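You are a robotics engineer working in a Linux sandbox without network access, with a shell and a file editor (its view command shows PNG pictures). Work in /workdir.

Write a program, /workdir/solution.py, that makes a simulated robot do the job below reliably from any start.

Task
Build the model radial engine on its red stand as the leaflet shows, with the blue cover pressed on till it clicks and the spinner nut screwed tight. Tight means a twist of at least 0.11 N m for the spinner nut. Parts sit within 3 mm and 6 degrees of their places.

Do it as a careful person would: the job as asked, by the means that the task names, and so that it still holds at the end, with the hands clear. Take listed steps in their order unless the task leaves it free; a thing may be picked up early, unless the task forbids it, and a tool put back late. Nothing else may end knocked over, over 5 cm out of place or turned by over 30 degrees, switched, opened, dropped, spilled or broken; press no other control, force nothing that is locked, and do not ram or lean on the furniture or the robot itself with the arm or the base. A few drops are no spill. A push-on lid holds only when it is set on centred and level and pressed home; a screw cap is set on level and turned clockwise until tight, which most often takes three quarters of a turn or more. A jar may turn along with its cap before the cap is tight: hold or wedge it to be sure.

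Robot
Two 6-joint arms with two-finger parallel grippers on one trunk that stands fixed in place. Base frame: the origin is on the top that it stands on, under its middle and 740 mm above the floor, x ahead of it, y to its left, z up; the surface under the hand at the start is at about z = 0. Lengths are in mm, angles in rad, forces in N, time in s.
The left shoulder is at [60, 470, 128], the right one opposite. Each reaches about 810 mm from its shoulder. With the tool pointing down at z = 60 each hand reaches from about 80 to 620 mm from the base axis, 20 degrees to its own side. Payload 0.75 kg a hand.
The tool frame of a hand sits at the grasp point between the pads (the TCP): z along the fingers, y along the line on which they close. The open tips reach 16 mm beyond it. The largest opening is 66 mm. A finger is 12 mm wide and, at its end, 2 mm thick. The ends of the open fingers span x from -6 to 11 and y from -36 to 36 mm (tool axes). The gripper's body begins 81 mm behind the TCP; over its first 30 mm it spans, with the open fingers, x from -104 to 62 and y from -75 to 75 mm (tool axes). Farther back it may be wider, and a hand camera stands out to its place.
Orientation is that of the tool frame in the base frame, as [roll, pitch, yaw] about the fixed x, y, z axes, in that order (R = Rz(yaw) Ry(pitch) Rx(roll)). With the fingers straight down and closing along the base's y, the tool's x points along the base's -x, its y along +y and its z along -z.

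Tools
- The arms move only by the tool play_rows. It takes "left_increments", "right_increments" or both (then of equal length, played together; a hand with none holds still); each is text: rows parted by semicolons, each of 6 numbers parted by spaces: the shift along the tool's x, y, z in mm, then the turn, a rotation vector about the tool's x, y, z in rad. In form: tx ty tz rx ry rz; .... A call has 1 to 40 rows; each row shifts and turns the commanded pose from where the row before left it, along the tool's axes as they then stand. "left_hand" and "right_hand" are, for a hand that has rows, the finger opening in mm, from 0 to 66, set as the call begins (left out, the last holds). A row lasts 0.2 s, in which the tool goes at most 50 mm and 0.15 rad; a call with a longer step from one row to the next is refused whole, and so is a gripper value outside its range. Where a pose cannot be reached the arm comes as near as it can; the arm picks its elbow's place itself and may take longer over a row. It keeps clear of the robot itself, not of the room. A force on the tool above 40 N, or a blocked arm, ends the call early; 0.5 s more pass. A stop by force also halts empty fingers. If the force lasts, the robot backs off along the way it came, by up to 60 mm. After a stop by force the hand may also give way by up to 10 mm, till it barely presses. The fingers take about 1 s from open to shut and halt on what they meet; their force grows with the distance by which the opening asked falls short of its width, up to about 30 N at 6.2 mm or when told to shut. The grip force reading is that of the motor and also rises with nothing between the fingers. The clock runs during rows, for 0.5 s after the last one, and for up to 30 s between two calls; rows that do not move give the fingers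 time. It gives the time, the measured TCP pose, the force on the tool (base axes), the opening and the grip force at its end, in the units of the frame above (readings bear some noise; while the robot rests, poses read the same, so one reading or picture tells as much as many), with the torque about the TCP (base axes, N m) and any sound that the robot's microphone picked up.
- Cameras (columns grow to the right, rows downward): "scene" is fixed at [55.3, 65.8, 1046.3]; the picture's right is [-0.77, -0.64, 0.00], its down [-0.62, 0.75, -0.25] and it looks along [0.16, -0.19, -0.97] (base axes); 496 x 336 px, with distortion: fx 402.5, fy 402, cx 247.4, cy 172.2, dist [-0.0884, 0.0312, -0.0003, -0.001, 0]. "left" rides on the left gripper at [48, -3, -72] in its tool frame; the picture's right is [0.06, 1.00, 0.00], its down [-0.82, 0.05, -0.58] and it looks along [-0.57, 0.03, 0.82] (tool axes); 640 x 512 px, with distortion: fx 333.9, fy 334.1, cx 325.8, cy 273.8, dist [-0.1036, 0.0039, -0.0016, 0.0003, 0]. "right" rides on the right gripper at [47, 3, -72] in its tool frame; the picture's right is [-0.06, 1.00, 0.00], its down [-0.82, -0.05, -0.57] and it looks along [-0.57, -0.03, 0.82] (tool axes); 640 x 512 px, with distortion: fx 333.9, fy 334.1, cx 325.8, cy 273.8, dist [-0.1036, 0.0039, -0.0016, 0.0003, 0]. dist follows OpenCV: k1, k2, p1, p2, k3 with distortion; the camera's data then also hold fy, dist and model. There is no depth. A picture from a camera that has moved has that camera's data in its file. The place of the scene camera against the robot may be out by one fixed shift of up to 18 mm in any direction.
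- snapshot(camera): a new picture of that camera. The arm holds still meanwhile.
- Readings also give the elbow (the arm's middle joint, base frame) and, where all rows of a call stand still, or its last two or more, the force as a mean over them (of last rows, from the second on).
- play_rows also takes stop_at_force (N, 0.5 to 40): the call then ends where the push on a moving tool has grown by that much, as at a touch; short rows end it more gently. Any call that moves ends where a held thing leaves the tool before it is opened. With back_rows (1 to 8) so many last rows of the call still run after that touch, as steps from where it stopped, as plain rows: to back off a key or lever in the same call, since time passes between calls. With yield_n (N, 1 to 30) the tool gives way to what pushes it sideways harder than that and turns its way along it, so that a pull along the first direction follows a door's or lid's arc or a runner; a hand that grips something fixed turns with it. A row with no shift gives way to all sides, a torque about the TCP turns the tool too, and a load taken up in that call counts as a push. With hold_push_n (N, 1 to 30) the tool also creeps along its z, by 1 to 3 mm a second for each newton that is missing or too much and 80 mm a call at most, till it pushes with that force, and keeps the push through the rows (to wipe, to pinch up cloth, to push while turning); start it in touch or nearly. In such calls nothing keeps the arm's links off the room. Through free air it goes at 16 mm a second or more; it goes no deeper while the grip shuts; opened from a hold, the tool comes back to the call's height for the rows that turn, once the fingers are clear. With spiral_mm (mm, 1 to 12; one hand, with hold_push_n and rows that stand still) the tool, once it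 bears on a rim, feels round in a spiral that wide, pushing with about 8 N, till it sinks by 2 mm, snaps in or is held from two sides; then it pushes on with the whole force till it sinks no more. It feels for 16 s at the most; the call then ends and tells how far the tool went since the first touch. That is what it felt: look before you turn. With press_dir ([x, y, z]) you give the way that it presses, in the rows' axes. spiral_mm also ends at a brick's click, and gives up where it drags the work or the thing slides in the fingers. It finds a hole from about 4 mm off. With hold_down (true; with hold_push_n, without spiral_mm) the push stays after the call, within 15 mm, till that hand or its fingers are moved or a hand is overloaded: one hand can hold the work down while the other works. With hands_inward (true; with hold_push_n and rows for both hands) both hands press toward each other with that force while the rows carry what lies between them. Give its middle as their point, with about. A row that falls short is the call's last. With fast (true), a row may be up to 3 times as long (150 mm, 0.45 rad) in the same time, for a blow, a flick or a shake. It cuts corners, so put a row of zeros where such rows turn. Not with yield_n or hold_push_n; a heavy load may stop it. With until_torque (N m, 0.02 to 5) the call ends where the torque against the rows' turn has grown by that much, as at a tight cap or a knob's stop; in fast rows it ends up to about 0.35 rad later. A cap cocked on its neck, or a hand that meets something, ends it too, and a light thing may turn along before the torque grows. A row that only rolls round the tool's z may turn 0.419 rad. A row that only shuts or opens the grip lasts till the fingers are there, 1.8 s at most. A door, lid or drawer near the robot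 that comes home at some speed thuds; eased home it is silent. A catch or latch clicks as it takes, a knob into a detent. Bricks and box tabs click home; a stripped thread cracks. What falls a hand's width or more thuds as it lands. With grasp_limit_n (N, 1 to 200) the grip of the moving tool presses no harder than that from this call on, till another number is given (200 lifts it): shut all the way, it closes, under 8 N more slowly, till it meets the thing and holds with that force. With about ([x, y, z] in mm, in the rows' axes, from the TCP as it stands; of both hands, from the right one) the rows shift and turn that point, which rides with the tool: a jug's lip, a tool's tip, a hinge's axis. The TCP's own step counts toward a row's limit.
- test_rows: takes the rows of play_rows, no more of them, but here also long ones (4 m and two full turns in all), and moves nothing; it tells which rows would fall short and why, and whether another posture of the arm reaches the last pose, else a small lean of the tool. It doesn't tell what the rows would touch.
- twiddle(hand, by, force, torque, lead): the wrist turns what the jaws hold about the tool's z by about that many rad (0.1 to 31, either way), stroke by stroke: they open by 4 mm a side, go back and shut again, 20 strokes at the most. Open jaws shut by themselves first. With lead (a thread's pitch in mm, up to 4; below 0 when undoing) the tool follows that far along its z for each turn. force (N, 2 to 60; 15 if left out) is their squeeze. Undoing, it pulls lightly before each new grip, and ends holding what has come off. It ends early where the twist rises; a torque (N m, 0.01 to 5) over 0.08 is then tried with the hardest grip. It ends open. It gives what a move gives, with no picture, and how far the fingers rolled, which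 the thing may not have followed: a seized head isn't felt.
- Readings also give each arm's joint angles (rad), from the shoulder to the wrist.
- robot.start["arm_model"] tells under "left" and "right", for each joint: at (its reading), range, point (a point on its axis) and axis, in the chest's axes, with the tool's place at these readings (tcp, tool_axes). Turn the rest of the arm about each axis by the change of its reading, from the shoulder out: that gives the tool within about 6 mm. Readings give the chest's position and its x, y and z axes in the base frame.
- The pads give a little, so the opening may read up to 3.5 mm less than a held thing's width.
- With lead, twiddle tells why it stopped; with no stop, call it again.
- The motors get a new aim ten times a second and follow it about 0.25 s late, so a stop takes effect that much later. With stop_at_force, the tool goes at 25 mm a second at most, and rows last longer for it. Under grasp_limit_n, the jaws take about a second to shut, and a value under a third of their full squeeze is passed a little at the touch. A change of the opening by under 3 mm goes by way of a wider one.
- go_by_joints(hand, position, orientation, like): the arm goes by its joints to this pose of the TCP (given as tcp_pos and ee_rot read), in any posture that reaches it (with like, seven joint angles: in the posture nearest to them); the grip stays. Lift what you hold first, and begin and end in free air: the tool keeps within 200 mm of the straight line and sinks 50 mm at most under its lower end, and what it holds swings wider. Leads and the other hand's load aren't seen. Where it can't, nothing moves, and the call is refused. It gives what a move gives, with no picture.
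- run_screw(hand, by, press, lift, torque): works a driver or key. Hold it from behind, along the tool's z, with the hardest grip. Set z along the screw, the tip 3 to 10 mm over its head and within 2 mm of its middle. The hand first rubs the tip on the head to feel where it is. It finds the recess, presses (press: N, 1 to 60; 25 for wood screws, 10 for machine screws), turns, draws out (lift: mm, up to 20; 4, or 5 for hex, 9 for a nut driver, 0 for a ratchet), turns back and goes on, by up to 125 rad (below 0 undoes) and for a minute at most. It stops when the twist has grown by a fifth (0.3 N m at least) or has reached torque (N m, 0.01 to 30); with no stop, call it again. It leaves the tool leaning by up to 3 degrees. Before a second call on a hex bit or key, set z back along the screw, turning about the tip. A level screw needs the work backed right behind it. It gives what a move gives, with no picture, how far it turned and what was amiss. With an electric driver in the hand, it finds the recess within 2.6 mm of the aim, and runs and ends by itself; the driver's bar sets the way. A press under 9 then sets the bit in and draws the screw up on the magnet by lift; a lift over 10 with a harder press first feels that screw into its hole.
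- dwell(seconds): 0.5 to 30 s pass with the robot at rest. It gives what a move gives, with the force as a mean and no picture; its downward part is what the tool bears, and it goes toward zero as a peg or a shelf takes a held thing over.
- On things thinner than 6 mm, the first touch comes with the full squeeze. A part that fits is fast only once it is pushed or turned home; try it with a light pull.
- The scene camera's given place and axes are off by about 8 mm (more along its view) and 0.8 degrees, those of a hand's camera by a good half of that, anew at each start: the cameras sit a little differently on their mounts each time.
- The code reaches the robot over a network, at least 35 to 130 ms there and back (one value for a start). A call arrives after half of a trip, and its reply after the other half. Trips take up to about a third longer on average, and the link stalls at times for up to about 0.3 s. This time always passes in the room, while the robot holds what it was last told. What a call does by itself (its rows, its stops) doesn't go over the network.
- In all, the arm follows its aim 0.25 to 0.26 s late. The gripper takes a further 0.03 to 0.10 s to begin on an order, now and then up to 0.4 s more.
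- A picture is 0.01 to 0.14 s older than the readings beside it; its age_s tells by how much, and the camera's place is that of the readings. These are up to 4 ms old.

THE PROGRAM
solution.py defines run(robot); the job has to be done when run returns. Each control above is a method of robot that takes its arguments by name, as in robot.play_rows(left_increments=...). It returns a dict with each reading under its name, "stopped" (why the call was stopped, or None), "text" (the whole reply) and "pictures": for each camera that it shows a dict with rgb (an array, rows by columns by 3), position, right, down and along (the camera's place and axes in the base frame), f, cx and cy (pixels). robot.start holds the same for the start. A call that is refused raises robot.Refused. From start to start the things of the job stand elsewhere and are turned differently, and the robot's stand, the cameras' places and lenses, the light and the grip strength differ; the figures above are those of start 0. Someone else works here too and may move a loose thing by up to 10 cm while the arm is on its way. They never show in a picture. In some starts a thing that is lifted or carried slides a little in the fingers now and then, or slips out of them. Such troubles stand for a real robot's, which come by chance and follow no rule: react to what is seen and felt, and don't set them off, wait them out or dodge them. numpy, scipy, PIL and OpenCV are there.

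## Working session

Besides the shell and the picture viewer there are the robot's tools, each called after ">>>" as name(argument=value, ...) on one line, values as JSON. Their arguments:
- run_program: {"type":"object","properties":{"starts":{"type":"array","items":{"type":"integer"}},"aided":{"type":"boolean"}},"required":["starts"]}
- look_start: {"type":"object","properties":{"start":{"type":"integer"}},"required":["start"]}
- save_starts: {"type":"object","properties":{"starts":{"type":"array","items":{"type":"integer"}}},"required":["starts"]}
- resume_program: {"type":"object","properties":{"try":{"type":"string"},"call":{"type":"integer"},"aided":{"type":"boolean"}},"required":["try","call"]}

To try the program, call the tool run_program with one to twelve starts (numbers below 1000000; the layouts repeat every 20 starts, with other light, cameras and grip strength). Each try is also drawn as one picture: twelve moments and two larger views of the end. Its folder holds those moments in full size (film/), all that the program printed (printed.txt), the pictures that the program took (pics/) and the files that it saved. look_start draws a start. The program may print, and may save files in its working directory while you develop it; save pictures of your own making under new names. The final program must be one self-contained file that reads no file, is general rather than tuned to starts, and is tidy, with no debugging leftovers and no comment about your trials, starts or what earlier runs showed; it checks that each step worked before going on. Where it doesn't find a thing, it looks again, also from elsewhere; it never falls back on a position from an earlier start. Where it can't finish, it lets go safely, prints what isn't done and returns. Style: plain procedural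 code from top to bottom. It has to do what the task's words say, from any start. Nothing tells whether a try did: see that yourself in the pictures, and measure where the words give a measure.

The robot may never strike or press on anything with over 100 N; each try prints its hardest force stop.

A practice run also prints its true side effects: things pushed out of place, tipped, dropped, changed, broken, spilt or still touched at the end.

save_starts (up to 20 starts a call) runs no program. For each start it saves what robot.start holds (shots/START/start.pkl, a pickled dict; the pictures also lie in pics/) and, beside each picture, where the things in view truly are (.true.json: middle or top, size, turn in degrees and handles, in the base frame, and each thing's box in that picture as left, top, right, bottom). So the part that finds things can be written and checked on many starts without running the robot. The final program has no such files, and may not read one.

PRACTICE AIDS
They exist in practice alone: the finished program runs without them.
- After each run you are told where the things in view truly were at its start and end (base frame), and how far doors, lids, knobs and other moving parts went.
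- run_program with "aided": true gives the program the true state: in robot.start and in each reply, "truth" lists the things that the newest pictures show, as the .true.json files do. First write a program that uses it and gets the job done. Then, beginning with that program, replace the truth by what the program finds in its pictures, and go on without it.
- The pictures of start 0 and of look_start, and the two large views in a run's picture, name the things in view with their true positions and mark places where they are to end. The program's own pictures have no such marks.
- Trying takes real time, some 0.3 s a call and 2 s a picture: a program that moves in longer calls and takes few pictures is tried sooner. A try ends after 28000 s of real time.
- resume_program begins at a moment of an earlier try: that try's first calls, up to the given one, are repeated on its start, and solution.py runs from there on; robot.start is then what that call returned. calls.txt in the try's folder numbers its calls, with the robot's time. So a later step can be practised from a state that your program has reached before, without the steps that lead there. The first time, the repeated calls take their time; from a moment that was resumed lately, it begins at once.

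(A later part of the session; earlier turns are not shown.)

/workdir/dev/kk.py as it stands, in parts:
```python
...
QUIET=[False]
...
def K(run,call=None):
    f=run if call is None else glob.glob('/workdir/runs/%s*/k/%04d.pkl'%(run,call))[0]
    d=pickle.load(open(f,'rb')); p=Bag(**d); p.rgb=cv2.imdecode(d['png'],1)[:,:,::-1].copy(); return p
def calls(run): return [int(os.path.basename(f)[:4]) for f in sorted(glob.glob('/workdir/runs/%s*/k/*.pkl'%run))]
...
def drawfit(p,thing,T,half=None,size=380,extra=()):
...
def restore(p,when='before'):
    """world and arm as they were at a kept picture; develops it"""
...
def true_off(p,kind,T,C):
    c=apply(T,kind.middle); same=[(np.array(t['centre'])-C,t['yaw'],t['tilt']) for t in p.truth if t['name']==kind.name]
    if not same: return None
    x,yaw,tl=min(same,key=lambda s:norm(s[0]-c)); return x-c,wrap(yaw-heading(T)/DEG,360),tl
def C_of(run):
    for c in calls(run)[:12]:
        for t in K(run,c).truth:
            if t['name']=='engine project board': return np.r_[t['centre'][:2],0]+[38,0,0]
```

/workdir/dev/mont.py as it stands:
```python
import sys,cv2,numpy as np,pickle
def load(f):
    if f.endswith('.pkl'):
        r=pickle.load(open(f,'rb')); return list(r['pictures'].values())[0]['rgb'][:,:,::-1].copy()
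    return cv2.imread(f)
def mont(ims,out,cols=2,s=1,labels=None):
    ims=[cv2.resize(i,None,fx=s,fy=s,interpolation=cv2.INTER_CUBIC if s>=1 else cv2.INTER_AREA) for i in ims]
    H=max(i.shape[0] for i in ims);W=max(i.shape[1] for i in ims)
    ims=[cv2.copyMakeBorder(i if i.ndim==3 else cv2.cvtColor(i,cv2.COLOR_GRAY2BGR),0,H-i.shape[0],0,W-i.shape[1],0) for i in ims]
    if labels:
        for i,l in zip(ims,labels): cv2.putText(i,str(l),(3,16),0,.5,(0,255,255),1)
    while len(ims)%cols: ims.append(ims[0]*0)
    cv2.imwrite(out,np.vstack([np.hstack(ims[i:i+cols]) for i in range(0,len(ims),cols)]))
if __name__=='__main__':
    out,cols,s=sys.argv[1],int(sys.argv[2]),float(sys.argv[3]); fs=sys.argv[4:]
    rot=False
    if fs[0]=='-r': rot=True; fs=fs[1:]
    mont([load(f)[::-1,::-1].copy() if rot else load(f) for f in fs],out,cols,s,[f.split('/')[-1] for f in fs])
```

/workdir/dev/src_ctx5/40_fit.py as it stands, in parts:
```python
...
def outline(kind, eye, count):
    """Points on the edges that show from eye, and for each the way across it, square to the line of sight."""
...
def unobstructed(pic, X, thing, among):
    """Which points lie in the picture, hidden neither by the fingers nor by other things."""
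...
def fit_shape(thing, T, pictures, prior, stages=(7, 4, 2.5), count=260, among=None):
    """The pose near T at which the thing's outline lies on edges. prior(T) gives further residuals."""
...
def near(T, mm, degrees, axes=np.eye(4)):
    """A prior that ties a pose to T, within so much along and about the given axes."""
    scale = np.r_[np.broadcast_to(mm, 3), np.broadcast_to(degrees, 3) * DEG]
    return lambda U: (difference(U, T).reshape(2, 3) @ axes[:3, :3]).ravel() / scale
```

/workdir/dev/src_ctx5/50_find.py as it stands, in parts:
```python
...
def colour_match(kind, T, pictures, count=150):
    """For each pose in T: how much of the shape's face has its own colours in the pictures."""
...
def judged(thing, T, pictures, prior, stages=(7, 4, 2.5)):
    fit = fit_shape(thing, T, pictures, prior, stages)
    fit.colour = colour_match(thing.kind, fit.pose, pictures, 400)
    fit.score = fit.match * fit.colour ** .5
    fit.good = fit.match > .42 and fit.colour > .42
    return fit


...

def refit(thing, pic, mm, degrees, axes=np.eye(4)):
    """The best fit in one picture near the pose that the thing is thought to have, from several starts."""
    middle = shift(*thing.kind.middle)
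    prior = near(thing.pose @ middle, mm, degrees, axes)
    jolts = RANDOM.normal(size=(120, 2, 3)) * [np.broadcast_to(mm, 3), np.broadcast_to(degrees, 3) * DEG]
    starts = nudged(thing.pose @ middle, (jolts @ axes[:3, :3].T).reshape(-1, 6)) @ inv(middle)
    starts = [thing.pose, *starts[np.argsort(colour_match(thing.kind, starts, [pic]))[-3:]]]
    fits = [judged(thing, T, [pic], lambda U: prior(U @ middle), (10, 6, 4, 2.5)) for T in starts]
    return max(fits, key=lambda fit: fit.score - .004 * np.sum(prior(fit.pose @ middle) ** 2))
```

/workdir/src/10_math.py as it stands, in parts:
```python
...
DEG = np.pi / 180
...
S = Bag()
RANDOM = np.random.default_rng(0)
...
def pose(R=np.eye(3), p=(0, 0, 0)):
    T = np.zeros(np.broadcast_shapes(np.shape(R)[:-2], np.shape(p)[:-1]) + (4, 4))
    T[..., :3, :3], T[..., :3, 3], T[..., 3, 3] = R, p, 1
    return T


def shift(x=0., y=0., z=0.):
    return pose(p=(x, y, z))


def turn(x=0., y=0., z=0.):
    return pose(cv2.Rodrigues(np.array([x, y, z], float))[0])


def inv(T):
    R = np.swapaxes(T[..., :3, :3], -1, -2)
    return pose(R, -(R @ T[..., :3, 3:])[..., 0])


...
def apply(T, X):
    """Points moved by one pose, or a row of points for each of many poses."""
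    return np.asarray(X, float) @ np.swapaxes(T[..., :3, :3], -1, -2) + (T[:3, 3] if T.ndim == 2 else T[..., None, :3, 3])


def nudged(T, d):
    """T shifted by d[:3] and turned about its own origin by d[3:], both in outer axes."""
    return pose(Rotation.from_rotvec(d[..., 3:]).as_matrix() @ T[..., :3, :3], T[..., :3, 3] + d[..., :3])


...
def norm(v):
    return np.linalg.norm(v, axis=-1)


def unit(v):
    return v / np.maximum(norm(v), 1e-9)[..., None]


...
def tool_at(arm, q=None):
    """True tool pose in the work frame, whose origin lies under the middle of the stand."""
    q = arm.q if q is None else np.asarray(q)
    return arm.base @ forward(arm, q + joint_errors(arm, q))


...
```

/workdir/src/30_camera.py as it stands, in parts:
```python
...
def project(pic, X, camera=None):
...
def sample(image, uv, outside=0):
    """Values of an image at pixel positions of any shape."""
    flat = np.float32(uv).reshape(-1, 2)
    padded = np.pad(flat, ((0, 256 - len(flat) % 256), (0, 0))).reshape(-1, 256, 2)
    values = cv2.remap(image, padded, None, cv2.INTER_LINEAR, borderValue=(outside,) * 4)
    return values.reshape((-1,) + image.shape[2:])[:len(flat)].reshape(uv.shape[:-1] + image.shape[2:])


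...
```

```bash
cd /workdir; cat src/80_start.py src/90_run.py src/dbg.py; cat dev/kk.py; cat dev/testplan.py; cat py
```

```text
# ---------------------------------------------------------------- the job

def lens_of(picture):
    K = np.array([[picture['f'], 0, picture['cx']], [0, picture.get('fy', picture['f']), picture['cy']], [0, 0, 1]], float)
    return Bag(K=K, dist=np.array(picture.get('dist', np.zeros(5)), float), size=np.shape(picture['rgb'])[:2])


def make_world():
    S.kinds = make_kinds()
    teach_handling(S.kinds)
    S.finger, S.body = make_hand()
    S.engine = Bag(kind=S.kinds.crankcase, pose=np.eye(4), held=False)
    S.parts = {name: [Bag(kind=kind, pose=None, last=None, held=False, done=False, parked=0, failed=[])
                      for _ in range(7 if name == 'cylinder' else 1)]
               for name, kind in vars(S.kinds).items() if hasattr(kind, 'seat')}
    S.things = [S.engine] + sum(S.parts.values(), [])


def set_up(robot):
    S.robot, S.arms, S.clicks = robot, [], 0
    make_world()
    for name, side in (('left', 1), ('right', -1)):
        picture = robot.start['pictures'][name]
        arm = Bag(name=name, side=side, shoulder=SHOULDER * [1, side, 1], drift=np.zeros(6), band=np.zeros((2, 6)),
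                  sightings=[], tips=None, aim_known=False, grip=OPEN, load=None, lens=lens_of(picture),
                  given_mount=inv(read_pose(robot.start, name)) @ camera_pose(picture))
        set_model(arm, MODEL_GUESS)
        arm.home = inverse(arm, shift(250, 410 * side, 260) @ upright(-.3 * side))
        S.arms.append(arm)
    take_readings(robot.start)
    for arm in S.arms:
        arm.aim = arm.q
        steer(arm, arm.home)


STEPS = ([('exhaust', 0)] + [('cylinder', slot) for slot in (0, 1, 6, 2, 5, 3, 4)]
         + [(name, 0) for name in ('cover', 'ignition', 'housing', 'propeller', 'spacer', 'nut')])


def build():
    for name, slot in STEPS[sum(getattr(thing, 'done', 0) for thing in S.things):]:
        save_state('%s %d' % (name, slot))  # DBG
        mount(name, slot)
    save_state('tighten')  # DBG


def run(robot):
    set_up(robot)
    try:
        take_stock()
        build()
    except Trouble as trouble:
        print('Not done:', trouble)
        dbg('GIVEN UP', trouble)  # DBG
    finally:  # DBG
        flush_pics()  # DBG


import pickle as _pk, time as _tm, os as _os
np.set_printoptions(precision=2, suppress=True, linewidth=200)
_D = Bag(pics=[], t0=_tm.process_time(), truth=None, sim=0, n=0, calls=0, log=[], aims=[], C=None)
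def dbg(*a):
    print('[%d %4.0f]' % (_D.calls, _D.sim), *a, file=open('dbg.txt', 'a'))
def told(T, ref=None):
    d = difference(T, np.eye(4) if ref is None else ref)
    if ref is None and tilt(T) < 1: d[3:] = np.r_[rotvec(T @ turn(z=-heading(T)))[:2], heading(T)]
    return '(%.1f %.1f %.1f | %.1f %.1f %.1f)' % (*d[:3], *d[3:] / DEG)
def keep(arm, pic):
    _D.n += 1
    flush_pics(1)
    png = cv2.imencode('.jpg', pic.rgb[:, :, ::-1], [cv2.IMWRITE_JPEG_QUALITY, 97, cv2.IMWRITE_JPEG_SAMPLING_FACTOR, cv2.IMWRITE_JPEG_SAMPLING_FACTOR_444])[1]
    _D.pics.append((dict(n=_D.n, call=_D.calls, arm=arm.name, truth=_D.truth, stand=arm.stand.copy(), given=arm.given_mount, model=arm.model.copy(), tag=getattr(S, 'tag', ''),
                         png=png, before=world_state(), green=getattr(arm, 'green', None)), pic))
def world_state():
    return [{k: v for k, v in vars(t).items() if k != 'kind'} for t in S.things]
def flush_pics(more=0):
    if not more: _pk.dump((_D.log, _D.aims + [[a.aim for a in S.arms]]), open('log.pkl', 'wb'))
    _os.makedirs('k', exist_ok=True)
    while _D.pics:
        d, pic = _D.pics.pop(0)
        d.update({k: v for k, v in vars(pic).items() if not (isinstance(v, np.ndarray) and v.size > 5000)})
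        d['after'] = world_state()
        _pk.dump(d, open('k/%04d.pkl' % d['call'], 'wb'))
def save_state(tag):
    _os.makedirs('st', exist_ok=True)
    if not _os.path.exists('st/views.pkl'):
        _pk.dump([Bag(**{**vars(v), 'names': cv2.imencode('.png', v.names)[1]}) for v in S.views], open('st/views.pkl', 'wb'))
    _pk.dump(([{k: v for k, v in vars(a).items() if k != 'load'} for a in S.arms], world_state(), S.clicks, _D.C, tag), open('st/%04d.pkl' % _D.calls, 'wb'))
    dbg('STATE', tag, 'cpu %.0f' % (_tm.process_time() - _D.t0))
def load_state(robot, folder, n):
    S.robot, S.settles = robot, []
    make_world()
    arms, things, S.clicks, _D.C, tag = _pk.load(open('%s/st/%04d.pkl' % (folder, n), 'rb'))
    S.arms = [Bag(load=None, **a) for a in arms]
    for t, d in zip(S.things, things): vars(t).update(d)
    S.views = _pk.load(open(folder + '/st/views.pkl', 'rb'))
    for v in S.views: v.names = cv2.imdecode(v.names, 0)
    _D.calls = n
    return tag
_call = call
def call(control, **args):
    flush_pics(1)
    _D.aims.append([getattr(a, 'aim', np.zeros(6)).copy() for a in S.arms])
    r = _call(control, **args)
    _D.calls += 1; _D.sim = r.get('time_s', _D.sim); _D.truth = r.get('truth', _D.truth)
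    for t in _D.truth or []:
        if t['name'] == 'engine project board' and _D.C is None: _D.C = np.r_[t['centre'][:2], 0] + [38, 0, 0]
    for arm in S.arms:
        if arm.name + '_force' in r: _D.log.append((_D.calls, _D.sim, arm.name, control, getattr(S, 'tag', ''), arm.q.copy(), np.array(r[arm.name + '_force'] + r[arm.name + '_ft_torque']), arm.width, arm.squeeze))
    _D.last = r
    odd = {k: v for k, v in r.items() if not k.startswith(('left_', 'right_', 'chest', 'left joints', 'right joints')) and k not in ('stopped', 'text', 'time_s', 'truth', 'pictures', 'taken')}
    if odd or r['stopped']: dbg('   reply', control, r['stopped'], odd)
    return r
def truth_near(kind, T):
    if not _D.truth or _D.C is None: return ''
    c = apply(T, kind.middle)
    same = [(np.array(t['centre']) - _D.C, t['yaw'], t['tilt']) for t in _D.truth if t['name'] == kind.name]
    if not same: return 'T:unseen'
    p, yaw, tl = min(same, key=lambda s: norm(s[0] - c))
    eng = [t for t in _D.truth if t['name'] == 'crankcase']
    return 'T:%+.0f %+.0f %+.0f z%d y%d t%d' % (*(p - c), p[2], yaw, tl) + (' E%d %d %d' % (*(np.array(eng[0]['centre']) - _D.C)[:2], eng[0]['yaw'] + 90) if eng else '')
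"""tools for the pictures kept by debug builds"""
import sys,glob,pickle,os
sys.path.insert(0,'/workdir/dev')
_src=''.join(open(f).read() for f in sorted(glob.glob('/workdir/src/[0-9]*.py')))
exec(compile(_src,'src','exec'))
from mont import mont
np.set_printoptions(precision=2, suppress=True, linewidth=190)
QUIET=[False]
def dbg(*a):
    if not QUIET[0]: print(*a)
def keep(*a): pass
def truth_near(*a): return ''
def told(T, ref=None):
    d = difference(T, np.eye(4) if ref is None else ref)
    if ref is None and tilt(T) < 1: d[3:] = np.r_[rotvec(T @ turn(z=-heading(T)))[:2], heading(T)]
    return '(%.1f %.1f %.1f | %.1f %.1f %.1f)' % (*d[:3], *d[3:] / DEG)
def K(run,call=None):
    f=run if call is None else glob.glob('/workdir/runs/%s*/k/%04d.pkl'%(run,call))[0]
    d=pickle.load(open(f,'rb')); p=Bag(**d); p.rgb=cv2.imdecode(d['png'],1)[:,:,::-1].copy(); return p
def calls(run): return [int(os.path.basename(f)[:4]) for f in sorted(glob.glob('/workdir/runs/%s*/k/*.pkl'%run))]
def bgr(p,gamma=.75): return (255*(np.clip(p.rgb,0,255)/255)**gamma).astype('u1')[:,:,::-1].copy()
def zoom(p,X,half,s,lines=(),gamma=.75,flip=True,pts=(),uv=None):
    u,v=project(p,np.array(X,float)) if uv is None else uv; u0,v0=int(u-half),int(v-half)
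    M=np.array([[s,0,-u0*s+(s-1)/2],[0,s,-v0*s+(s-1)/2]],float)
    im=cv2.warpAffine(bgr(p,gamma),M,(int(2*half*s),int(2*half*s)),flags=cv2.INTER_CUBIC)
    return over(p,im,M,lines,pts,flip)
def over(p,im,M,lines,pts,flip):
    for L in lines:
        col=(0,255,255)
        if isinstance(L,tuple): L,col=L
        uv=project(p,np.array(L,float))@M[:,:2].T+M[:,2]
        cv2.polylines(im,[np.int32(np.clip(uv,-1e5,1e5)*16)],False,col,1,cv2.LINE_AA,4)
    for L in pts:
        col=(0,0,255)
        if isinstance(L,tuple): L,col=L
        L=np.array(L,float)
        for uv in (project(p,L) if L.shape[1]==3 else L)@M[:,:2].T+M[:,2]:
            cv2.circle(im,tuple(np.int32(np.clip(uv,-1e5,1e5)*16).tolist()),8,col,-1,cv2.LINE_AA,4)
    return im[::-1,::-1].copy() if flip else im
def full(p,lines=(),pts=(),gamma=.75,flip=True): return over(p,bgr(p,gamma),np.eye(3)[:2],lines,pts,flip)
def circ(c,r,z,n=64):
    a=np.linspace(0,2*np.pi,n+1); return np.c_[c[0]+r*np.cos(a),c[1]+r*np.sin(a),np.full(n+1,z)]
def plane(p,O,U,V,ur,vr,s,gamma=.7,step=5):
    us=np.arange(ur[0],ur[1],1/s); vs=np.arange(vr[1],vr[0],-1/s)
    X=np.array(O,float)+us[None,:,None]*np.array(U,float)+vs[:,None,None]*np.array(V,float)
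    uv=project(p,X).astype('f4')
    im=cv2.remap(bgr(p,gamma),uv[...,0],uv[...,1],cv2.INTER_CUBIC)
    if step:
      for u in range(int(np.ceil(ur[0]/step))*step,int(ur[1])+1,step):
        for v in range(int(np.ceil(vr[0]/step))*step,int(vr[1])+1,step):
            cv2.circle(im,(int(round((u-ur[0])*s)),int(round((vr[1]-v)*s))),1,(0,0,255),-1)
        cv2.putText(im,str(u),(int((u-ur[0])*s)-8,im.shape[0]-3),0,.35,(0,255,255),1)
      for v in range(int(np.ceil(vr[0]/step))*step,int(vr[1])+1,step): cv2.putText(im,str(v),(1,int((vr[1]-v)*s)+4),0,.35,(0,255,255),1)
    return im
if __name__=='__main__':
    run=sys.argv[1]; cs=[int(c) for c in sys.argv[4:]] or calls(run)
    mont([full(K(run,c)) for c in cs],'/workdir/v/a.png',int(sys.argv[2]),float(sys.argv[3]),cs)
def old_pics():
    out={}
    for k,p in pickle.load(open('/workdir/dev/pics4.pkl','rb')).items():
        out[k]=Bag(rgb=np.float32(p['rgb']),K=p['K'],dist=p['D'],camera=pose(p['R'],p['c']),truth=p.get('truth'))
    return out
RUNS=sorted(os.path.basename(d) for d in glob.glob('/workdir/runs/01[01]_start*'))
def init():
    make_world()
def centre_of(run):
    n=int(run.split('start')[1])%20
    l=[l for l in open('/workdir/truth_all.txt') if 'crankcase' in l][n]
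    return np.array([float(v) for v in l.split('[')[1].split(',')[:2]]+[0])
def kind_named(n): return ([k for k in vars(S.kinds).values() if k.name==n] or [None])[0]
def truth_of(p,C):
    out=[]
    for t in p.truth:
        k=kind_named(t['name'])
        if k is None or k is S.kinds.crankcase: continue
        mid=(k.corners.min(0)+k.corners.max(0))/2
        out.append(Bag(kind=k,centre=np.array(t['centre'])-C,yaw=t['yaw']*DEG,tilt=t['tilt']*DEG,mid=mid,pose=shift(*(np.array(t['centre'])-C))@turn(z=t['yaw']*DEG)@shift(*-mid)))
    return out
def load(run,tag=None):
    out=[]
    for c in calls(run):
        d=pickle.load(open('/workdir/runs/%s/k/%04d.pkl'%(run,c),'rb'))
        if tag is None or d['tag'].startswith(tag):
            p=K(run,c); p.run=run
            p.hand=Bag(lens=Bag(K=p.K,dist=p.dist,size=(512,640)),mount=p.mount,name=p.arm)
            p.free=past_fingers(p.hand,p.width); out.append(p)
    return out
MATC=np.float32([62,95,76])
def prep(P):
    for arm in ('left','right'):
        m=[np.median(p.rgb[(p.green>0)&(p.free>0)],0) for p in P if p.arm==arm and p.tag=='survey' and ((p.green>0)&(p.free>0)).sum()>5000]
        for p in P:
            if p.arm==arm:
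                p.mat=np.median(m,0); p.tones=cv2.GaussianBlur(p.rgb,(0,0),.6)*np.float32(MATC/p.mat); p.things=[]
    return P
def drawfit(p,thing,T,half=None,size=380,extra=()):
    X,a=outline(thing.kind,apply(inv(T),p.camera[:3,3]),500); X=apply(T,X); sh=unobstructed(p,X,thing,S.things)
    c=apply(T,(thing.kind.corners.min(0)+thing.kind.corners.max(0))/2)
    half=half or int(min(thing.kind.radius,70)*1.25*334/norm(c-p.camera[:3,3]))
    u,v=project(p,c); s=size/2/half; M=np.array([[s,0,-(u-half)*s],[0,s,-(v-half)*s]])
    im=cv2.warpAffine(bgr(p,.65),M,(size,size),flags=cv2.INTER_CUBIC)
    for Y,col in [(X[sh],(0,255,255))]+list(extra):
      for uv in project(p,Y)@M[:,:2].T+M[:,2]: cv2.circle(im,tuple(np.int32(np.clip(uv,-1e4,1e4)*16).tolist()),9,col,-1,cv2.LINE_AA,4)
    return im[::-1,::-1].copy()
def close_sets(run):
    P=prep(load(run)); C=centre_of(run); out=[]
    for tag in dict.fromkeys(p.tag for p in P if p.tag.startswith('close')):
        ps=[p for p in P if p.tag==tag]; name=' '.join(tag.split()[1:-2]); xy=np.array(tag.split()[-2:],float)
        tr=[t for t in truth_of(ps[-1],C) if t.kind.name==name and norm(t.pose[:2,3]-xy)<6]
        if tr: out.append((tr[0],ps))
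    return P,out
def restore(p,when='before'):
    """world and arm as they were at a kept picture; develops it"""
    if not hasattr(S,'kinds'): make_world()
    for t,d in zip(S.things,getattr(p,when)): vars(t).update({k:(v.copy() if isinstance(v,np.ndarray) else v) for k,v in d.items()})
    side=1 if p.arm=='left' else -1
    arm=Bag(name=p.arm,side=side,shoulder=SHOULDER*[1,side,1],drift=np.zeros(6),given_mount=p.given,lens=Bag(K=p.K,dist=p.dist,size=(512,640)),green=p.green,q=p.q,width=p.width)
    set_model(arm,p.model); arm.drift=joints_for(arm,p.camera@inv(arm.mount))-p.q
    arm.load=([t for t in S.things if t.held] or [None])[0]
    p.free=past_fingers(arm,p.width); rgb=p.rgb; develop(arm,p); p.rgb=rgb
    S.arms=[arm]
    return arm
def true_off(p,kind,T,C):
    c=apply(T,kind.middle); same=[(np.array(t['centre'])-C,t['yaw'],t['tilt']) for t in p.truth if t['name']==kind.name]
    if not same: return None
    x,yaw,tl=min(same,key=lambda s:norm(s[0]-c)); return x-c,wrap(yaw-heading(T)/DEG,360),tl
def C_of(run):
    for c in calls(run)[:12]:
        for t in K(run,c).truth:
            if t['name']=='engine project board': return np.r_[t['centre'][:2],0]+[38,0,0]
exec(open('/workdir/dev/h.py').read())
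import time
D=pickle.load(open('/workdir/dev/poses.pkl','rb'))
def grip_told(m): return told(m.grip@turn(y=np.pi))
for run in RUNS[int(sys.argv[1])::2]:
    if run.endswith('25'): continue
    make_world(); P=pics(run,'survey'); t0=time.time()
    for p in P: develop(Bag(green=p.mat),p)
    S.views=P; S.arms=[]
    for nm in ('left','right'):
        p=[p for p in P if p.arm==nm][-1]; a=mkarm(p); set_model(a,p.model); a.load=None; S.arms.append(a)
    for n,T,m,c,tl in D[run]:
        free=[t for t in S.things if t.kind.name==n and t.pose is None]
        if free: free[0].pose=levelled(free[0].kind,T)[0]
    print(run,centre_of(run)[:2]); left=[t for t in S.parts['cylinder'] if t.pose is not None]; s=''
    for name,k in [('exhaust',0)]+[('cylinder',k) for k in (0,1,6,2,5,3,4)]+[(n,0) for n in ('cover','ignition','housing','propeller','spacer','nut')]:
        things=left if name=='cylinder' else [t for t in S.parts[name] if t.pose is not None]
        if not things: s+=' %s?'%name[:3]; continue
        seat=turn(z=k*SECTOR)@things[0].kind.seat; s+=' |%s%d'%(name[:3],k)
        for i in range(4):
            try: m=plan([t for t in things if t.parked] or things,seat)
            except Trouble as e: s+=' NONE'; break
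            g=rotvec(m.grip@turn(y=np.pi)); z=m.grip[:3,2]
            s+=' %s%s%.1f'%(m.arm.name[0].upper(),'p' if m.parking else '',m.cost)+('' if name!='cylinder' else '(%s%d,%d)'%('f' if m.grip[0,0]<0 else 'h',-np.arcsin(z[0])/DEG,np.arctan2(z[1],-z[2])/DEG))
            m.thing.pose=m.goal; m.thing.parked+=m.parking
            if not m.parking:
                if name=='cylinder': left=[t for t in left if t is not m.thing]
                break
    print(s,' t%.0f'%(time.time()-t0))
#!/bin/bash
cd /workdir/dev; PYTHONPATH=/workdir/dev:$PYTHONPATH OMP_NUM_THREADS=1 OPENBLAS_NUM_THREADS=1 exec python3 "$@"
```

```bash
cd /workdir; ls runs | tail -20; grep -n "in hand" runs/013_start41/dbg.txt | head -60 | cut -c1-130
```

```text
009_start16
010_start20
010_start23
011_start21
011_start22
011_start24
011_start25
011_start29
011_start32
011_start33
011_start35
011_start36
011_start38
012_start16
013_start41
013_start52
013_start56
014_start41
015_start41
016_start41
50:[40   92]    in hand (1.1 0.2 1.0 | -0.6 -4.2 -0.7) 0.39 0.74 w 9.0
51:[42   96]    in hand (-0.6 0.8 0.2 | -2.8 -2.7 -1.1) 0.37 0.70 w 9.0
53:[44  103]    in hand (0.4 1.3 5.9 | -3.1 5.5 -0.3) 0.63 0.72 w 9.0
58:[53  114]    in hand (0.1 0.2 0.1 | -0.1 1.0 0.1) 0.63 0.74 w 9.0
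70:[69  145]    in hand (-1.3 0.1 -0.6 | 0.8 0.8 0.2) 0.55 0.80 w 21.8
71:[71  151]    in hand (-0.0 0.0 -0.3 | -1.0 -0.9 -0.1) 0.54 0.89 w 21.8
73:[73  153]    in hand (0.2 0.0 0.6 | 0.2 1.3 -0.1) 0.56 0.92 w 21.8
77:[80  161]    in hand (-0.1 0.0 0.2 | 0.0 -0.2 0.0) 0.56 0.92 w 21.8
89:[93  184]    in hand (-0.9 0.2 0.3 | 2.3 -0.4 1.4) 0.55 0.86 w 22.1
90:[95  191]    in hand (-0.1 -0.0 0.1 | -1.9 0.1 -0.7) 0.54 0.92 w 22.1
92:[97  193]    in hand (0.4 -0.0 -0.4 | -0.1 0.9 -0.1) 0.52 0.93 w 22.1
97:[106  204]    in hand (0.1 -0.0 -0.0 | 0.2 0.3 -0.3) 0.52 0.91 w 22.1
109:[122  234]    in hand (-1.4 0.0 -0.8 | 0.4 0.0 0.2) 0.58 0.66 w 21.8
110:[124  241]    in hand (0.2 -0.0 -0.0 | -0.3 0.2 0.1) 0.56 0.85 w 21.8
112:[126  243]    in hand (-0.1 0.0 0.1 | 0.1 -0.1 -0.0) 0.58 0.86 w 21.8
117:[135  253]    in hand (0.1 -0.0 -0.3 | 0.3 0.1 -0.1) 0.59 0.81 w 21.8
129:[149  279]    in hand (0.4 0.5 0.2 | 1.1 -0.8 -1.6) 0.59 0.86 w 22.3
130:[151  282]    in hand (-0.3 -0.0 0.3 | -0.1 -0.7 0.2) 0.60 0.90 w 22.3
132:[153  284]    in hand (0.0 -0.0 -0.1 | -0.0 -0.1 -0.1) 0.60 0.90 w 22.3
136:[157  288]    in hand (-0.2 0.1 0.3 | -0.4 -0.1 0.2) 0.60 0.89 w 22.3
139:[160  291]    in hand (0.1 -0.0 -0.1 | 0.2 0.1 0.0) 0.60 0.91 w 22.3
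143:[168  301]    in hand (0.5 -0.3 -0.7 | 0.9 4.2 -0.4) 0.56 0.89 w 22.3
155:[182  321]    in hand (-0.0 0.3 0.1 | -0.6 -0.9 0.3) 0.59 0.89 w 22.1
156:[184  322]    in hand (-0.0 0.0 0.1 | -0.2 0.3 0.0) 0.56 0.89 w 22.1
158:[186  324]    in hand (0.0 -0.0 -0.1 | 0.0 -0.2 -0.0) 0.58 0.89 w 22.1
163:[195  335]    in hand (-0.1 -0.1 0.1 | 0.4 -0.1 -0.0) 0.59 0.90 w 22.1
166:[198  337]    in hand (0.1 0.1 -0.1 | -0.4 0.1 -0.1) 0.56 0.89 w 22.1
170:[202  342]    in hand (-0.2 -0.0 0.1 | 0.2 2.9 -0.4) 0.52 0.90 w 22.1
173:[205  345]    in hand (1.4 -0.2 -1.3 | -0.0 0.5 0.2) 0.54 0.89 w 22.1
177:[208  348]    in hand (-0.8 0.1 0.8 | 0.1 -2.0 0.2) 0.57 0.91 w 22.1
189:[222  374]    in hand (-1.2 -0.0 0.4 | 0.3 -0.5 0.5) 0.60 0.79 w 21.8
190:[224  379]    in hand (-0.1 0.1 0.1 | -0.4 -0.0 -0.2) 0.52 0.79 w 21.8
192:[226  380]    in hand (-0.0 0.1 0.1 | -0.3 0.0 0.0) 0.51 0.80 w 21.8
196:[235  391]    in hand (0.2 -0.2 -0.2 | 1.0 0.3 0.0) 0.51 0.79 w 21.8
199:[238  394]    in hand (-0.1 0.1 0.2 | -0.4 0.0 0.1) 0.51 0.81 w 21.8
204:[247  405]    in hand (0.3 -0.0 -0.4 | -0.1 0.3 -0.1) 0.52 0.78 w 21.8
216:[264  433]    in hand (-0.3 0.4 -0.2 | -0.2 1.2 -1.1) 0.58 0.84 w 22.1
217:[266  436]    in hand (-0.1 -0.1 0.2 | 0.2 -0.7 -0.0) 0.56 0.85 w 22.1
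219:[268  438]    in hand (-0.1 -0.0 0.2 | 0.1 -0.4 -0.0) 0.56 0.86 w 22.1
223:[277  449]    in hand (0.1 0.1 -0.1 | -0.5 -0.9 0.0) 0.52 0.86 w 22.1
226:[280  452]    in hand (-0.1 -0.0 -0.0 | 0.2 1.0 0.0) 0.55 0.85 w 22.1
231:[289  463]    in hand (0.1 -0.1 -0.0 | 0.2 0.4 0.1) 0.52 0.85 w 22.1
234:[292  466]    in hand (0.1 0.0 -0.1 | 0.0 0.2 0.0) 0.51 0.85 w 22.1
238:[298  473]    in hand (-0.1 0.0 0.0 | -0.2 -0.1 0.1) 0.56 0.84 w 22.1
250:[314  505]    in hand (-0.7 0.4 0.8 | -0.2 -1.2 1.0) 0.58 0.82 w 22.3
251:[316  512]    in hand (0.3 -0.1 -0.3 | 0.6 0.3 -0.2) 0.52 0.87 w 22.3
253:[318  513]    in hand (-0.0 -0.1 0.1 | 0.3 -0.0 -0.2) 0.53 0.86 w 22.3
257:[324  521]    in hand (-1.9 0.3 3.1 | 2.2 -3.8 0.6) 0.53 0.89 w 22.3
269:[339  548]    in hand (-0.1 0.0 -1.0 | 0.1 0.2 0.1) 0.61 0.92 w 30.2
270:[342  558]    in hand (0.0 0.0 -0.0 | 0.1 0.2 -0.0) 0.54 0.73 w 30.4
272:[344  560]    in hand (-0.0 -0.0 0.0 | -0.2 -0.0 0.8) 0.54 0.77 w 30.4
277:[353  570]    in hand (0.0 -0.0 -0.1 | -0.2 -0.1 0.5) 0.57 0.78 w 30.4
280:[355  572]    in hand (0.1 0.1 -0.1 | -0.2 0.1 0.1) 0.59 0.77 w 30.4
285:[364  583]    in hand (0.0 -0.0 0.1 | -0.0 0.2 0.2) 0.57 0.77 w 30.4
299:[381  614]    in hand (1.1 0.1 -1.3 | -0.6 1.8 0.4) 0.60 0.81 w 43.5
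300:[383  622]    in hand (-2.6 0.2 3.5 | 0.0 -0.3 0.1) 0.54 0.78 w 43.4
302:[385  623]    in hand (-0.0 -0.1 -0.0 | 0.2 0.0 0.1) 0.58 0.78 w 43.4
306:[393  633]    in hand (0.1 0.0 -0.2 | -0.2 0.1 0.9) 0.58 0.76 w 43.4
309:[395  636]    in hand (0.5 -0.2 -0.0 | -0.3 3.9 0.1) 0.55 0.74 w 43.4
```

View /workdir/start0/pics/000_scene.png

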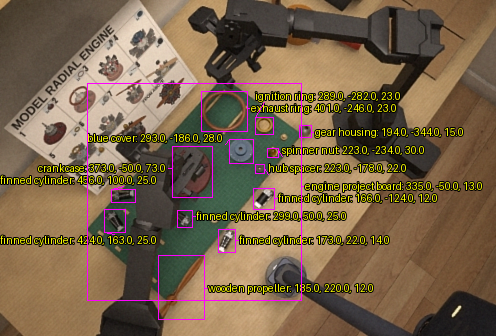

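```bash
cd /workdir; python3 - <<'E'
import re
f='src/50_find.py'; s=open(f).read()
i=s.index('def refit(')
s=s[:i]+'''def edge_match(thing, T, pic, blur):
    """For each pose in T, all near the thing's own: how well its outline lies on edges that are within blur pixels."""
    X, across = outline(thing.kind, apply(inv(thing.pose), pic.camera[:3, 3]), 90)
    shown = unobstructed(pic, apply(thing.pose, X), thing, S.things)
    if shown.sum() < 8:
        return np.ones(len(T))
    uv = project(pic, apply(T, X[shown]))
    step = blur * unit(project(pic, apply(T, (X + .1 * across)[shown])) - uv)
    inner, outer = sample(pic.tones, uv - step), sample(pic.tones, uv + step)
    change = norm(outer - inner) / ((inner + outer).mean(-1) / 2 + 20) * (np.minimum(inner, outer).max(-1) > 0)
    return np.mean(change / (change + .3), -1)


def refit(thing, pic, mm, degrees, axes=np.eye(4), pivot=None):
    """The best fit in one picture near the pose that the thing is thought to have. It may have shifted by about
    mm along the given axes, and turned by about degrees round a pivot in its own frame."""
    pivot = shift(*(thing.kind.middle if pivot is None else pivot))
    prior = near(thing.pose @ pivot, mm, degrees, axes)
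    scale = np.r_[np.broadcast_to(mm, 3), np.broadcast_to(degrees, 3) * DEG]

    def jolted(d):
        return nudged(thing.pose @ pivot, ((d * scale).reshape(-1, 2, 3) @ axes[:3, :3].T).reshape(-1, 6)) @ inv(pivot)

    jolts = RANDOM.normal(size=(900, 6)) * RANDOM.uniform(.4, 1.6, (900, 1))
    for blur, size in ((4, .35), (3, .2), (2, 0)):
        T = jolted(jolts)
        merit = edge_match(thing, T, pic, blur) * colour_match(thing.kind, T, [pic], 80) - .001 * norm(jolts) ** 2
        best = jolts[np.argsort(-merit)]
        jolts = np.vstack([best[:30], np.repeat(best[:30], 15, 0) + RANDOM.normal(size=(450, 6)) * size])
    starts = [np.zeros(6)]
    for d in best[:60]:
        if len(starts) < 5 and norm(np.array(starts) - d).min() > .8:
            starts.append(d)
    fits = [judged(thing, T, [pic], lambda U: prior(U @ pivot), (5, 3.5, 2.5)) for T in jolted(np.array(starts))]
    return max(fits, key=lambda fit: fit.score - .003 * np.sum(prior(fit.pose @ pivot) ** 2))
'''
open(f,'w').write(s)
E
cat > /tmp/g.py <<'E'
exec(open('/workdir/dev/kk.py').read())
import time
QUIET[0]=True
run=sys.argv[1]; C=C_of(run); rng=np.random.default_rng(1); bad=0; n=0; tt=0
for c in calls(run):
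    p=K(run,c)
    if not any(d['held'] for d in p.before) or p.green is None: continue
    arm=restore(p,'after'); th=arm.load
    if th is None: continue
    old=th.pose.copy()
    arm=restore(p); th=arm.load; tool=tool_at(arm); base=tool@th.in_hand
    def go(T):
        th.pose=T; return refit(th,p,(2.5,.5,3),(4,8,2.5),tool,apply(inv(T)@tool,(3,0,10)))
    t0=time.time(); f=go(base); tt+=time.time()-t0; n+=1
    tr=true_off(p,th.kind,f.pose,C); tro=true_off(p,th.kind,old,C)
    s=''
    for k in range(3):
        d=rng.normal(size=6)*[3,.2,3,2*DEG,9*DEG,1*DEG]
        T=tool@shift(3,0,10)@shift(*d[:3])@turn(*d[3:])@shift(-3,0,-10)@inv(tool)@f.pose
        g=go(T); e=norm(apply(g.pose,th.kind.nose)-apply(f.pose,th.kind.nose))
        if e>.8: s+=' [%.1f m%.2f d %.0f %.0f %.0f]'%(e,g.match,d[0],d[2],d[4]/DEG); bad+=1
    dd=norm(apply(old,th.kind.nose)-apply(f.pose,th.kind.nose))
    if s or dd>.7: print(c,th.kind.name[:8],'%.2f %.2f'%(f.match,f.colour),'vs old %.1f'%dd,'T',None if tr is None else tr[0].round(0),'old',None if tro is None else tro[0].round(0),s)
print(n,'bad',bad,'time',tt/n)
E
./py /tmp/g.py 013_start41 > /tmp/o1 2>&1 & ./py /tmp/g.py 013_start52 > /tmp/o2 2>&1; wait; cat /tmp/o1 /tmp/o2
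```

```text
Traceback (most recent call last):
  File "/tmp/g.py", line 1, in <module>
    exec(open('/workdir/dev/kk.py').read())
    ~~~~^^^^^^^^^^^^^^^^^^^^^^^^^^^^^^^^^^^
  File "<string>", line 57, in <module>
IndexError: list index out of range
Traceback (most recent call last):
  File "/tmp/g.py", line 1, in <module>
    exec(open('/workdir/dev/kk.py').read())
    ~~~~^^^^^^^^^^^^^^^^^^^^^^^^^^^^^^^^^^^
  File "<string>", line 57, in <module>
IndexError: list index out of range
```

```bash
cd /workdir; sed -i "s/^if __name__=='__main__':/if __name__=='__main__' and sys.argv[0].endswith('kk.py'):/" dev/kk.py
./py /tmp/g.py 013_start41 > /tmp/o1 2>&1 & ./py /tmp/g.py 013_start52 > /tmp/o2 2>&1; wait; cat /tmp/o1 /tmp/o2
```

```text
40 exhaust  0.71 0.90 vs old 5.5 T [-0. -1. -0.] old [-1. -1. -6.] 
42 exhaust  0.65 0.86 vs old 5.9 T [ 0. -1.  1.] old [ 1. -1. -5.] 
73 finned c 0.57 0.92 vs old 0.0 T [-0. -0. -0.] old [-0. -0. -0.]  [1.9 m0.54 d 5 -7 23]
97 finned c 0.52 0.93 vs old 0.1 T [-0.  1. -0.] old [-0.  1. -0.]  [2.4 m0.51 d 1 -3 8] [2.4 m0.50 d 3 0 10]
153 finned c 0.60 0.90 vs old 0.1 T [-0.  0. -0.] old [-0.  0. -0.]  [4.4 m0.56 d 3 1 6]
168 finned c 0.58 0.88 vs old 2.2 T [-0.  1. -0.] old [-0.  1. -1.] 
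182 finned c 0.59 0.89 vs old 0.0 T [ 0.  0. -1.] old [ 0.  0. -1.]  [2.3 m0.56 d -1 -5 8] [2.4 m0.56 d 4 -7 -11]
198 finned c 0.56 0.89 vs old 0.1 T [ 0. -0. -1.] old [ 0. -0. -1.]  [2.7 m0.55 d -1 3 23]
202 finned c 0.58 0.91 vs old 0.9 T [-0.  0. -1.] old [-0.  0. -0.] 
205 finned c 0.57 0.90 vs old 3.2 T [ 0. -0. -0.] old [-0.  1. -1.]  [3.2 m0.55 d 2 2 9]
208 finned c 0.58 0.91 vs old 0.0 T [-1.  0. -1.] old [-1.  0. -1.]  [2.6 m0.56 d -4 -4 -5]
247 finned c 0.53 0.77 vs old 0.1 T [-0. -1. -1.] old [-0. -1. -1.]  [3.2 m0.48 d -1 -6 9]
264 finned c 0.58 0.84 vs old 0.0 T [-1. -0. -0.] old [-1. -0. -0.]  [7.1 m0.48 d -1 1 -19]
277 finned c 0.52 0.86 vs old 0.6 T [-0.  1. -0.] old [-0.  1. -0.]  [10.4 m0.46 d -11 -2 -5]
314 finned c 0.59 0.82 vs old 0.0 T [-0. -1.  0.] old [-0. -1.  0.]  [2.7 m0.54 d 0 5 -11] [1.9 m0.53 d 4 -2 -23] [0.8 m0.56 d 3 0 5]
316 finned c 0.54 0.87 vs old 0.2 T [-1.  0.  0.] old [-1.  0.  0.]  [1.1 m0.49 d -3 -2 -1] [2.7 m0.54 d -2 3 -3]
318 finned c 0.55 0.86 vs old 0.1 T [-0.  0. -0.] old [-0.  0. -0.]  [2.7 m0.55 d -4 -0 5]
324 finned c 0.52 0.89 vs old 1.6 T [-1. -1.  2.] old [-2. -1.  3.]  [1.6 m0.53 d 3 0 -4] [1.6 m0.53 d 3 -1 1] [8.6 m0.41 d 5 11 -4]
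59 bad 21 time 0.1983617887658588
51 exhaust  0.66 0.75 vs old 0.0 T [-1. -0.  1.] old [-1. -0.  1.]  [1.6 m0.57 d 2 1 7]
60 exhaust  0.56 0.77 vs old 0.2 T [-1.  1. -2.] old [-1.  1. -1.]  [0.9 m0.56 d 0 -3 2] [1.0 m0.58 d 1 -5 11]
79 finned c 0.51 0.91 vs old 0.3 T [ 0. -0. -1.] old [ 0. -0. -1.]  [1.4 m0.52 d 5 -2 -2] [18.4 m0.43 d 5 -7 23]
83 finned c 0.51 0.92 vs old 0.9 T [ 0. -0. -1.] old [ 1. -0. -1.]  [1.4 m0.50 d -1 -1 -3] [1.1 m0.51 d 0 -3 -0]
100 finned c 0.49 0.92 vs old 2.0 T [-1.  0.  1.] old [ 0. -0. -0.] 
121 finned c 0.52 0.92 vs old 0.3 T [-0. -1. -1.] old [-0. -1. -1.]  [1.0 m0.51 d -2 -7 -6] [1.1 m0.52 d 3 -5 8] [0.9 m0.52 d -1 -3 2]
183 finned c 0.50 0.85 vs old 0.0 T [-0. -0. -0.] old [-0. -0. -0.]  [3.4 m0.51 d -4 3 8] [1.0 m0.50 d 3 1 13]
223 finned c 0.54 0.76 vs old 0.0 T [-1. -1. -0.] old [-1. -1. -0.]  [1.7 m0.51 d -4 -3 5]
280 finned c 0.53 0.85 vs old 0.1 T [-1.  0.  1.] old [-1.  0.  1.]  [2.5 m0.53 d -2 1 -10] [2.5 m0.52 d -1 1 -19]
282 finned c 0.52 0.85 vs old 3.4 T [-2.  1.  3.] old [-0.  0. -0.]  [1.9 m0.48 d 5 3 -19]
284 finned c 0.51 0.85 vs old 0.0 T [-2.  1.  3.] old [-2.  1.  3.]  [2.2 m0.46 d -3 1 -3]
289 finned c 0.48 0.88 vs old 0.8 T [-2.  1.  3.] old [-3.  1.  4.]  [1.9 m0.43 d -11 -2 -5] [1.4 m0.47 d -7 -3 14] [3.6 m0.48 d -2 -3 0]
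292 finned c 0.46 0.88 vs old 0.8 T [-2.  1.  4.] old [-2.  1.  4.]  [3.4 m0.48 d 3 -1 -7] [5.3 m0.47 d -2 3 11]
299 finned c 0.44 0.88 vs old 0.0 T [-3.  1.  4.] old [-3.  1.  4.]  [0.9 m0.46 d 2 -1 -5] [3.4 m0.48 d 3 4 -12]
302 finned c 0.45 0.88 vs old 0.0 T [-2.  1.  4.] old [-2.  1.  4.]  [2.6 m0.47 d 1 0 -5] [3.5 m0.48 d 0 -3 2]
311 finned c 0.47 0.88 vs old 0.9 T [-2.  1.  3.] old [-3.  1.  4.]  [1.6 m0.46 d -0 -1 -2] [0.9 m0.45 d -1 -1 -6] [0.9 m0.45 d -5 -0 -11]
314 finned c 0.47 0.88 vs old 0.0 T [-2.  1.  4.] old [-2.  1.  4.]  [0.8 m0.48 d 0 5 -11] [3.5 m0.43 d 4 -2 -23]
323 finned c 0.44 0.89 vs old 1.0 T [-3.  1.  4.] old [-2.  1.  4.]  [0.9 m0.48 d -4 -1 -0] [0.9 m0.48 d -3 -2 -1] [0.9 m0.48 d -2 3 -3]
335 finned c 0.48 0.89 vs old 1.1 T [-3.  1.  4.] old [-2.  1.  4.]  [3.5 m0.48 d 3 -1 1] [8.2 m0.40 d 5 11 -4]
347 finned c 0.49 0.89 vs old 0.0 T [-2.  1.  4.] old [-2.  1.  4.]  [4.1 m0.46 d 6 0 7]
350 finned c 0.49 0.89 vs old 0.0 T [-2.  0.  4.] old [-2.  0.  4.]  [1.2 m0.46 d -3 -3 10] [0.9 m0.49 d -1 -0 -13]
359 finned c 0.50 0.89 vs old 0.0 T [-2.  1.  4.] old [-2.  1.  4.]  [1.0 m0.45 d -4 0 9]
374 finned c 0.51 0.88 vs old 0.8 T [-2.  1.  4.] old [-2.  1.  3.]  [0.8 m0.51 d -4 3 6]
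379 finned c 0.47 0.89 vs old 0.2 T [-2.  1.  3.] old [-2.  1.  3.]  [1.0 m0.47 d 3 -1 -3] [1.1 m0.48 d -7 -1 2] [3.4 m0.45 d -0 -8 15]
56 bad 44 time 0.2036737757069724
```

```bash
cd /workdir; cat > /tmp/h.py <<'E'
exec(open('/workdir/dev/kk.py').read())
QUIET[0]=True
ims=[];names=[]
for run,c in [('013_start41',97),('013_start41',153),('013_start41',205),('013_start41',324),('013_start52',280),('013_start52',282)]:
    p=K(run,c); arm=restore(p,'after'); th=arm.load
    ims.append(drawfit(p,th,th.pose,half=130,size=520)); names.append(c)
mont(ims,'/workdir/v/a.png',3,1,names)
E
./py /tmp/h.py
```

```text
(no output)
```

View /workdir/v/a.png

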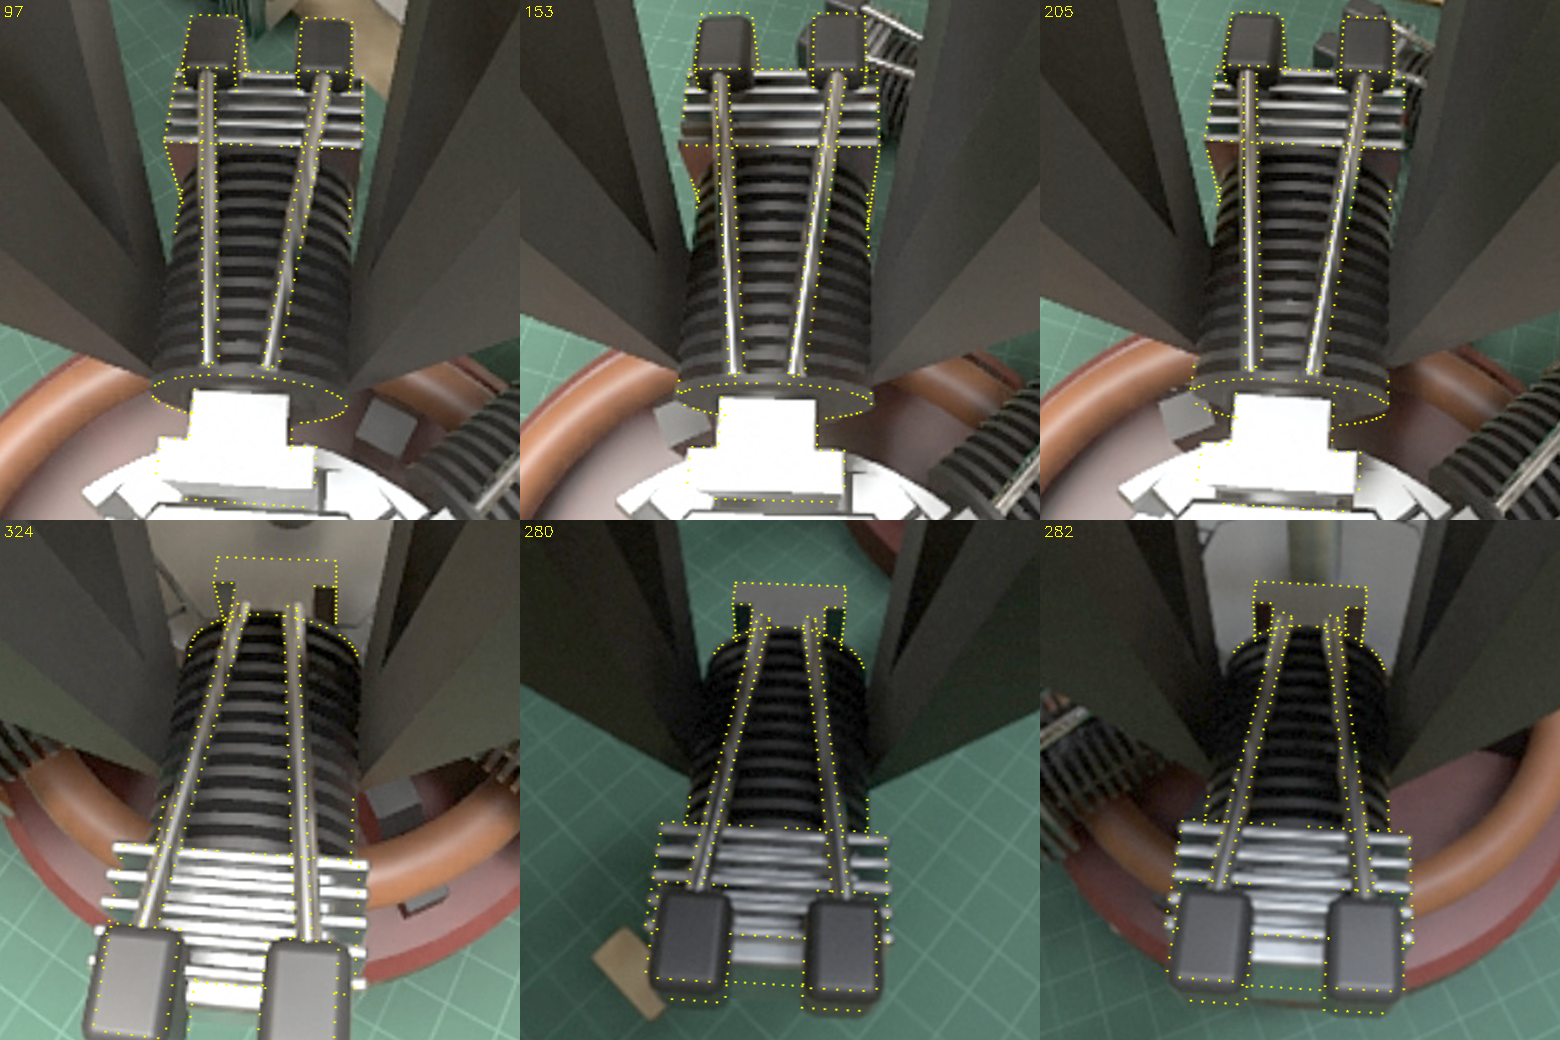

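```bash
cd /workdir; cat dev/h.py; cat > /tmp/h.py <<'E'
exec(open('/workdir/dev/kk.py').read())
QUIET[0]=True
# in-hand pictures also show seated cylinders from all sides: list nearest views by direction
out=[]
for run in ('013_start41','013_start56','013_start52'):
  for c in calls(run):
    p=K(run,c)
    for i,d in enumerate(p.after):
        if 2<=i<=8 and d['pose'] is not None and not d['held']:
            e=apply(inv(d['pose']),p.camera[:3,3]); uv=project(p,d['pose'][:3,3])
            if norm(e)<135 and 60<uv[0]<580 and 60<uv[1]<300: out.append((run,c,i,norm(e),unit(e)))
print(len(out))
ims=[];names=[]
for want in [(0,1,1),(0,-1,.8),(1,0,1),(1,1,1.3),(-1,1,1.3),(0,0,1)]:
    run,c,i,d,e=max(out,key=lambda o:o[4]@unit(np.array(want,float))-o[3]/1500)
    print(run,c,i,d,e)
    p=K(run,c); arm=restore(p,'after'); th=S.things[i]
    f=fit_shape(th,th.pose,[p],near(th.pose,(2,2,.5),(2,2,4)),(5,3.5,2.5))
    ims.append(drawfit(p,th,f.pose,size=520)); names.append(c)
mont(ims,'/workdir/v/a.png',3,1,names)
E
./py /tmp/h.py
```

```text
from data import *
import kk
def mkarm(p):
    side=1 if p.arm=='left' else -1
    arm=Bag(name=p.arm,side=side,shoulder=SHOULDER*[1,side,1],drift=np.zeros(6),sightings=[],guess=MODEL_GUESS,doubt=MODEL_SPREAD,given_mount=p.given,lens=p.hand.lens)
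    set_model(arm,MODEL_GUESS); return arm
131
013_start41 324 8 114.9377028037933 [-0.1   0.61  0.79]
013_start41 324 2 109.81715131373686 [-0.01 -0.56  0.83]
013_start56 125 7 133.45002973297477 [0.44 0.05 0.9 ]
013_start56 125 7 133.45002973297477 [0.44 0.05 0.9 ]
013_start41 289 5 105.59096018365359 [-0.35  0.21  0.91]
013_start41 254 8 122.39037681003995 [-0.09 -0.05  0.99]
```

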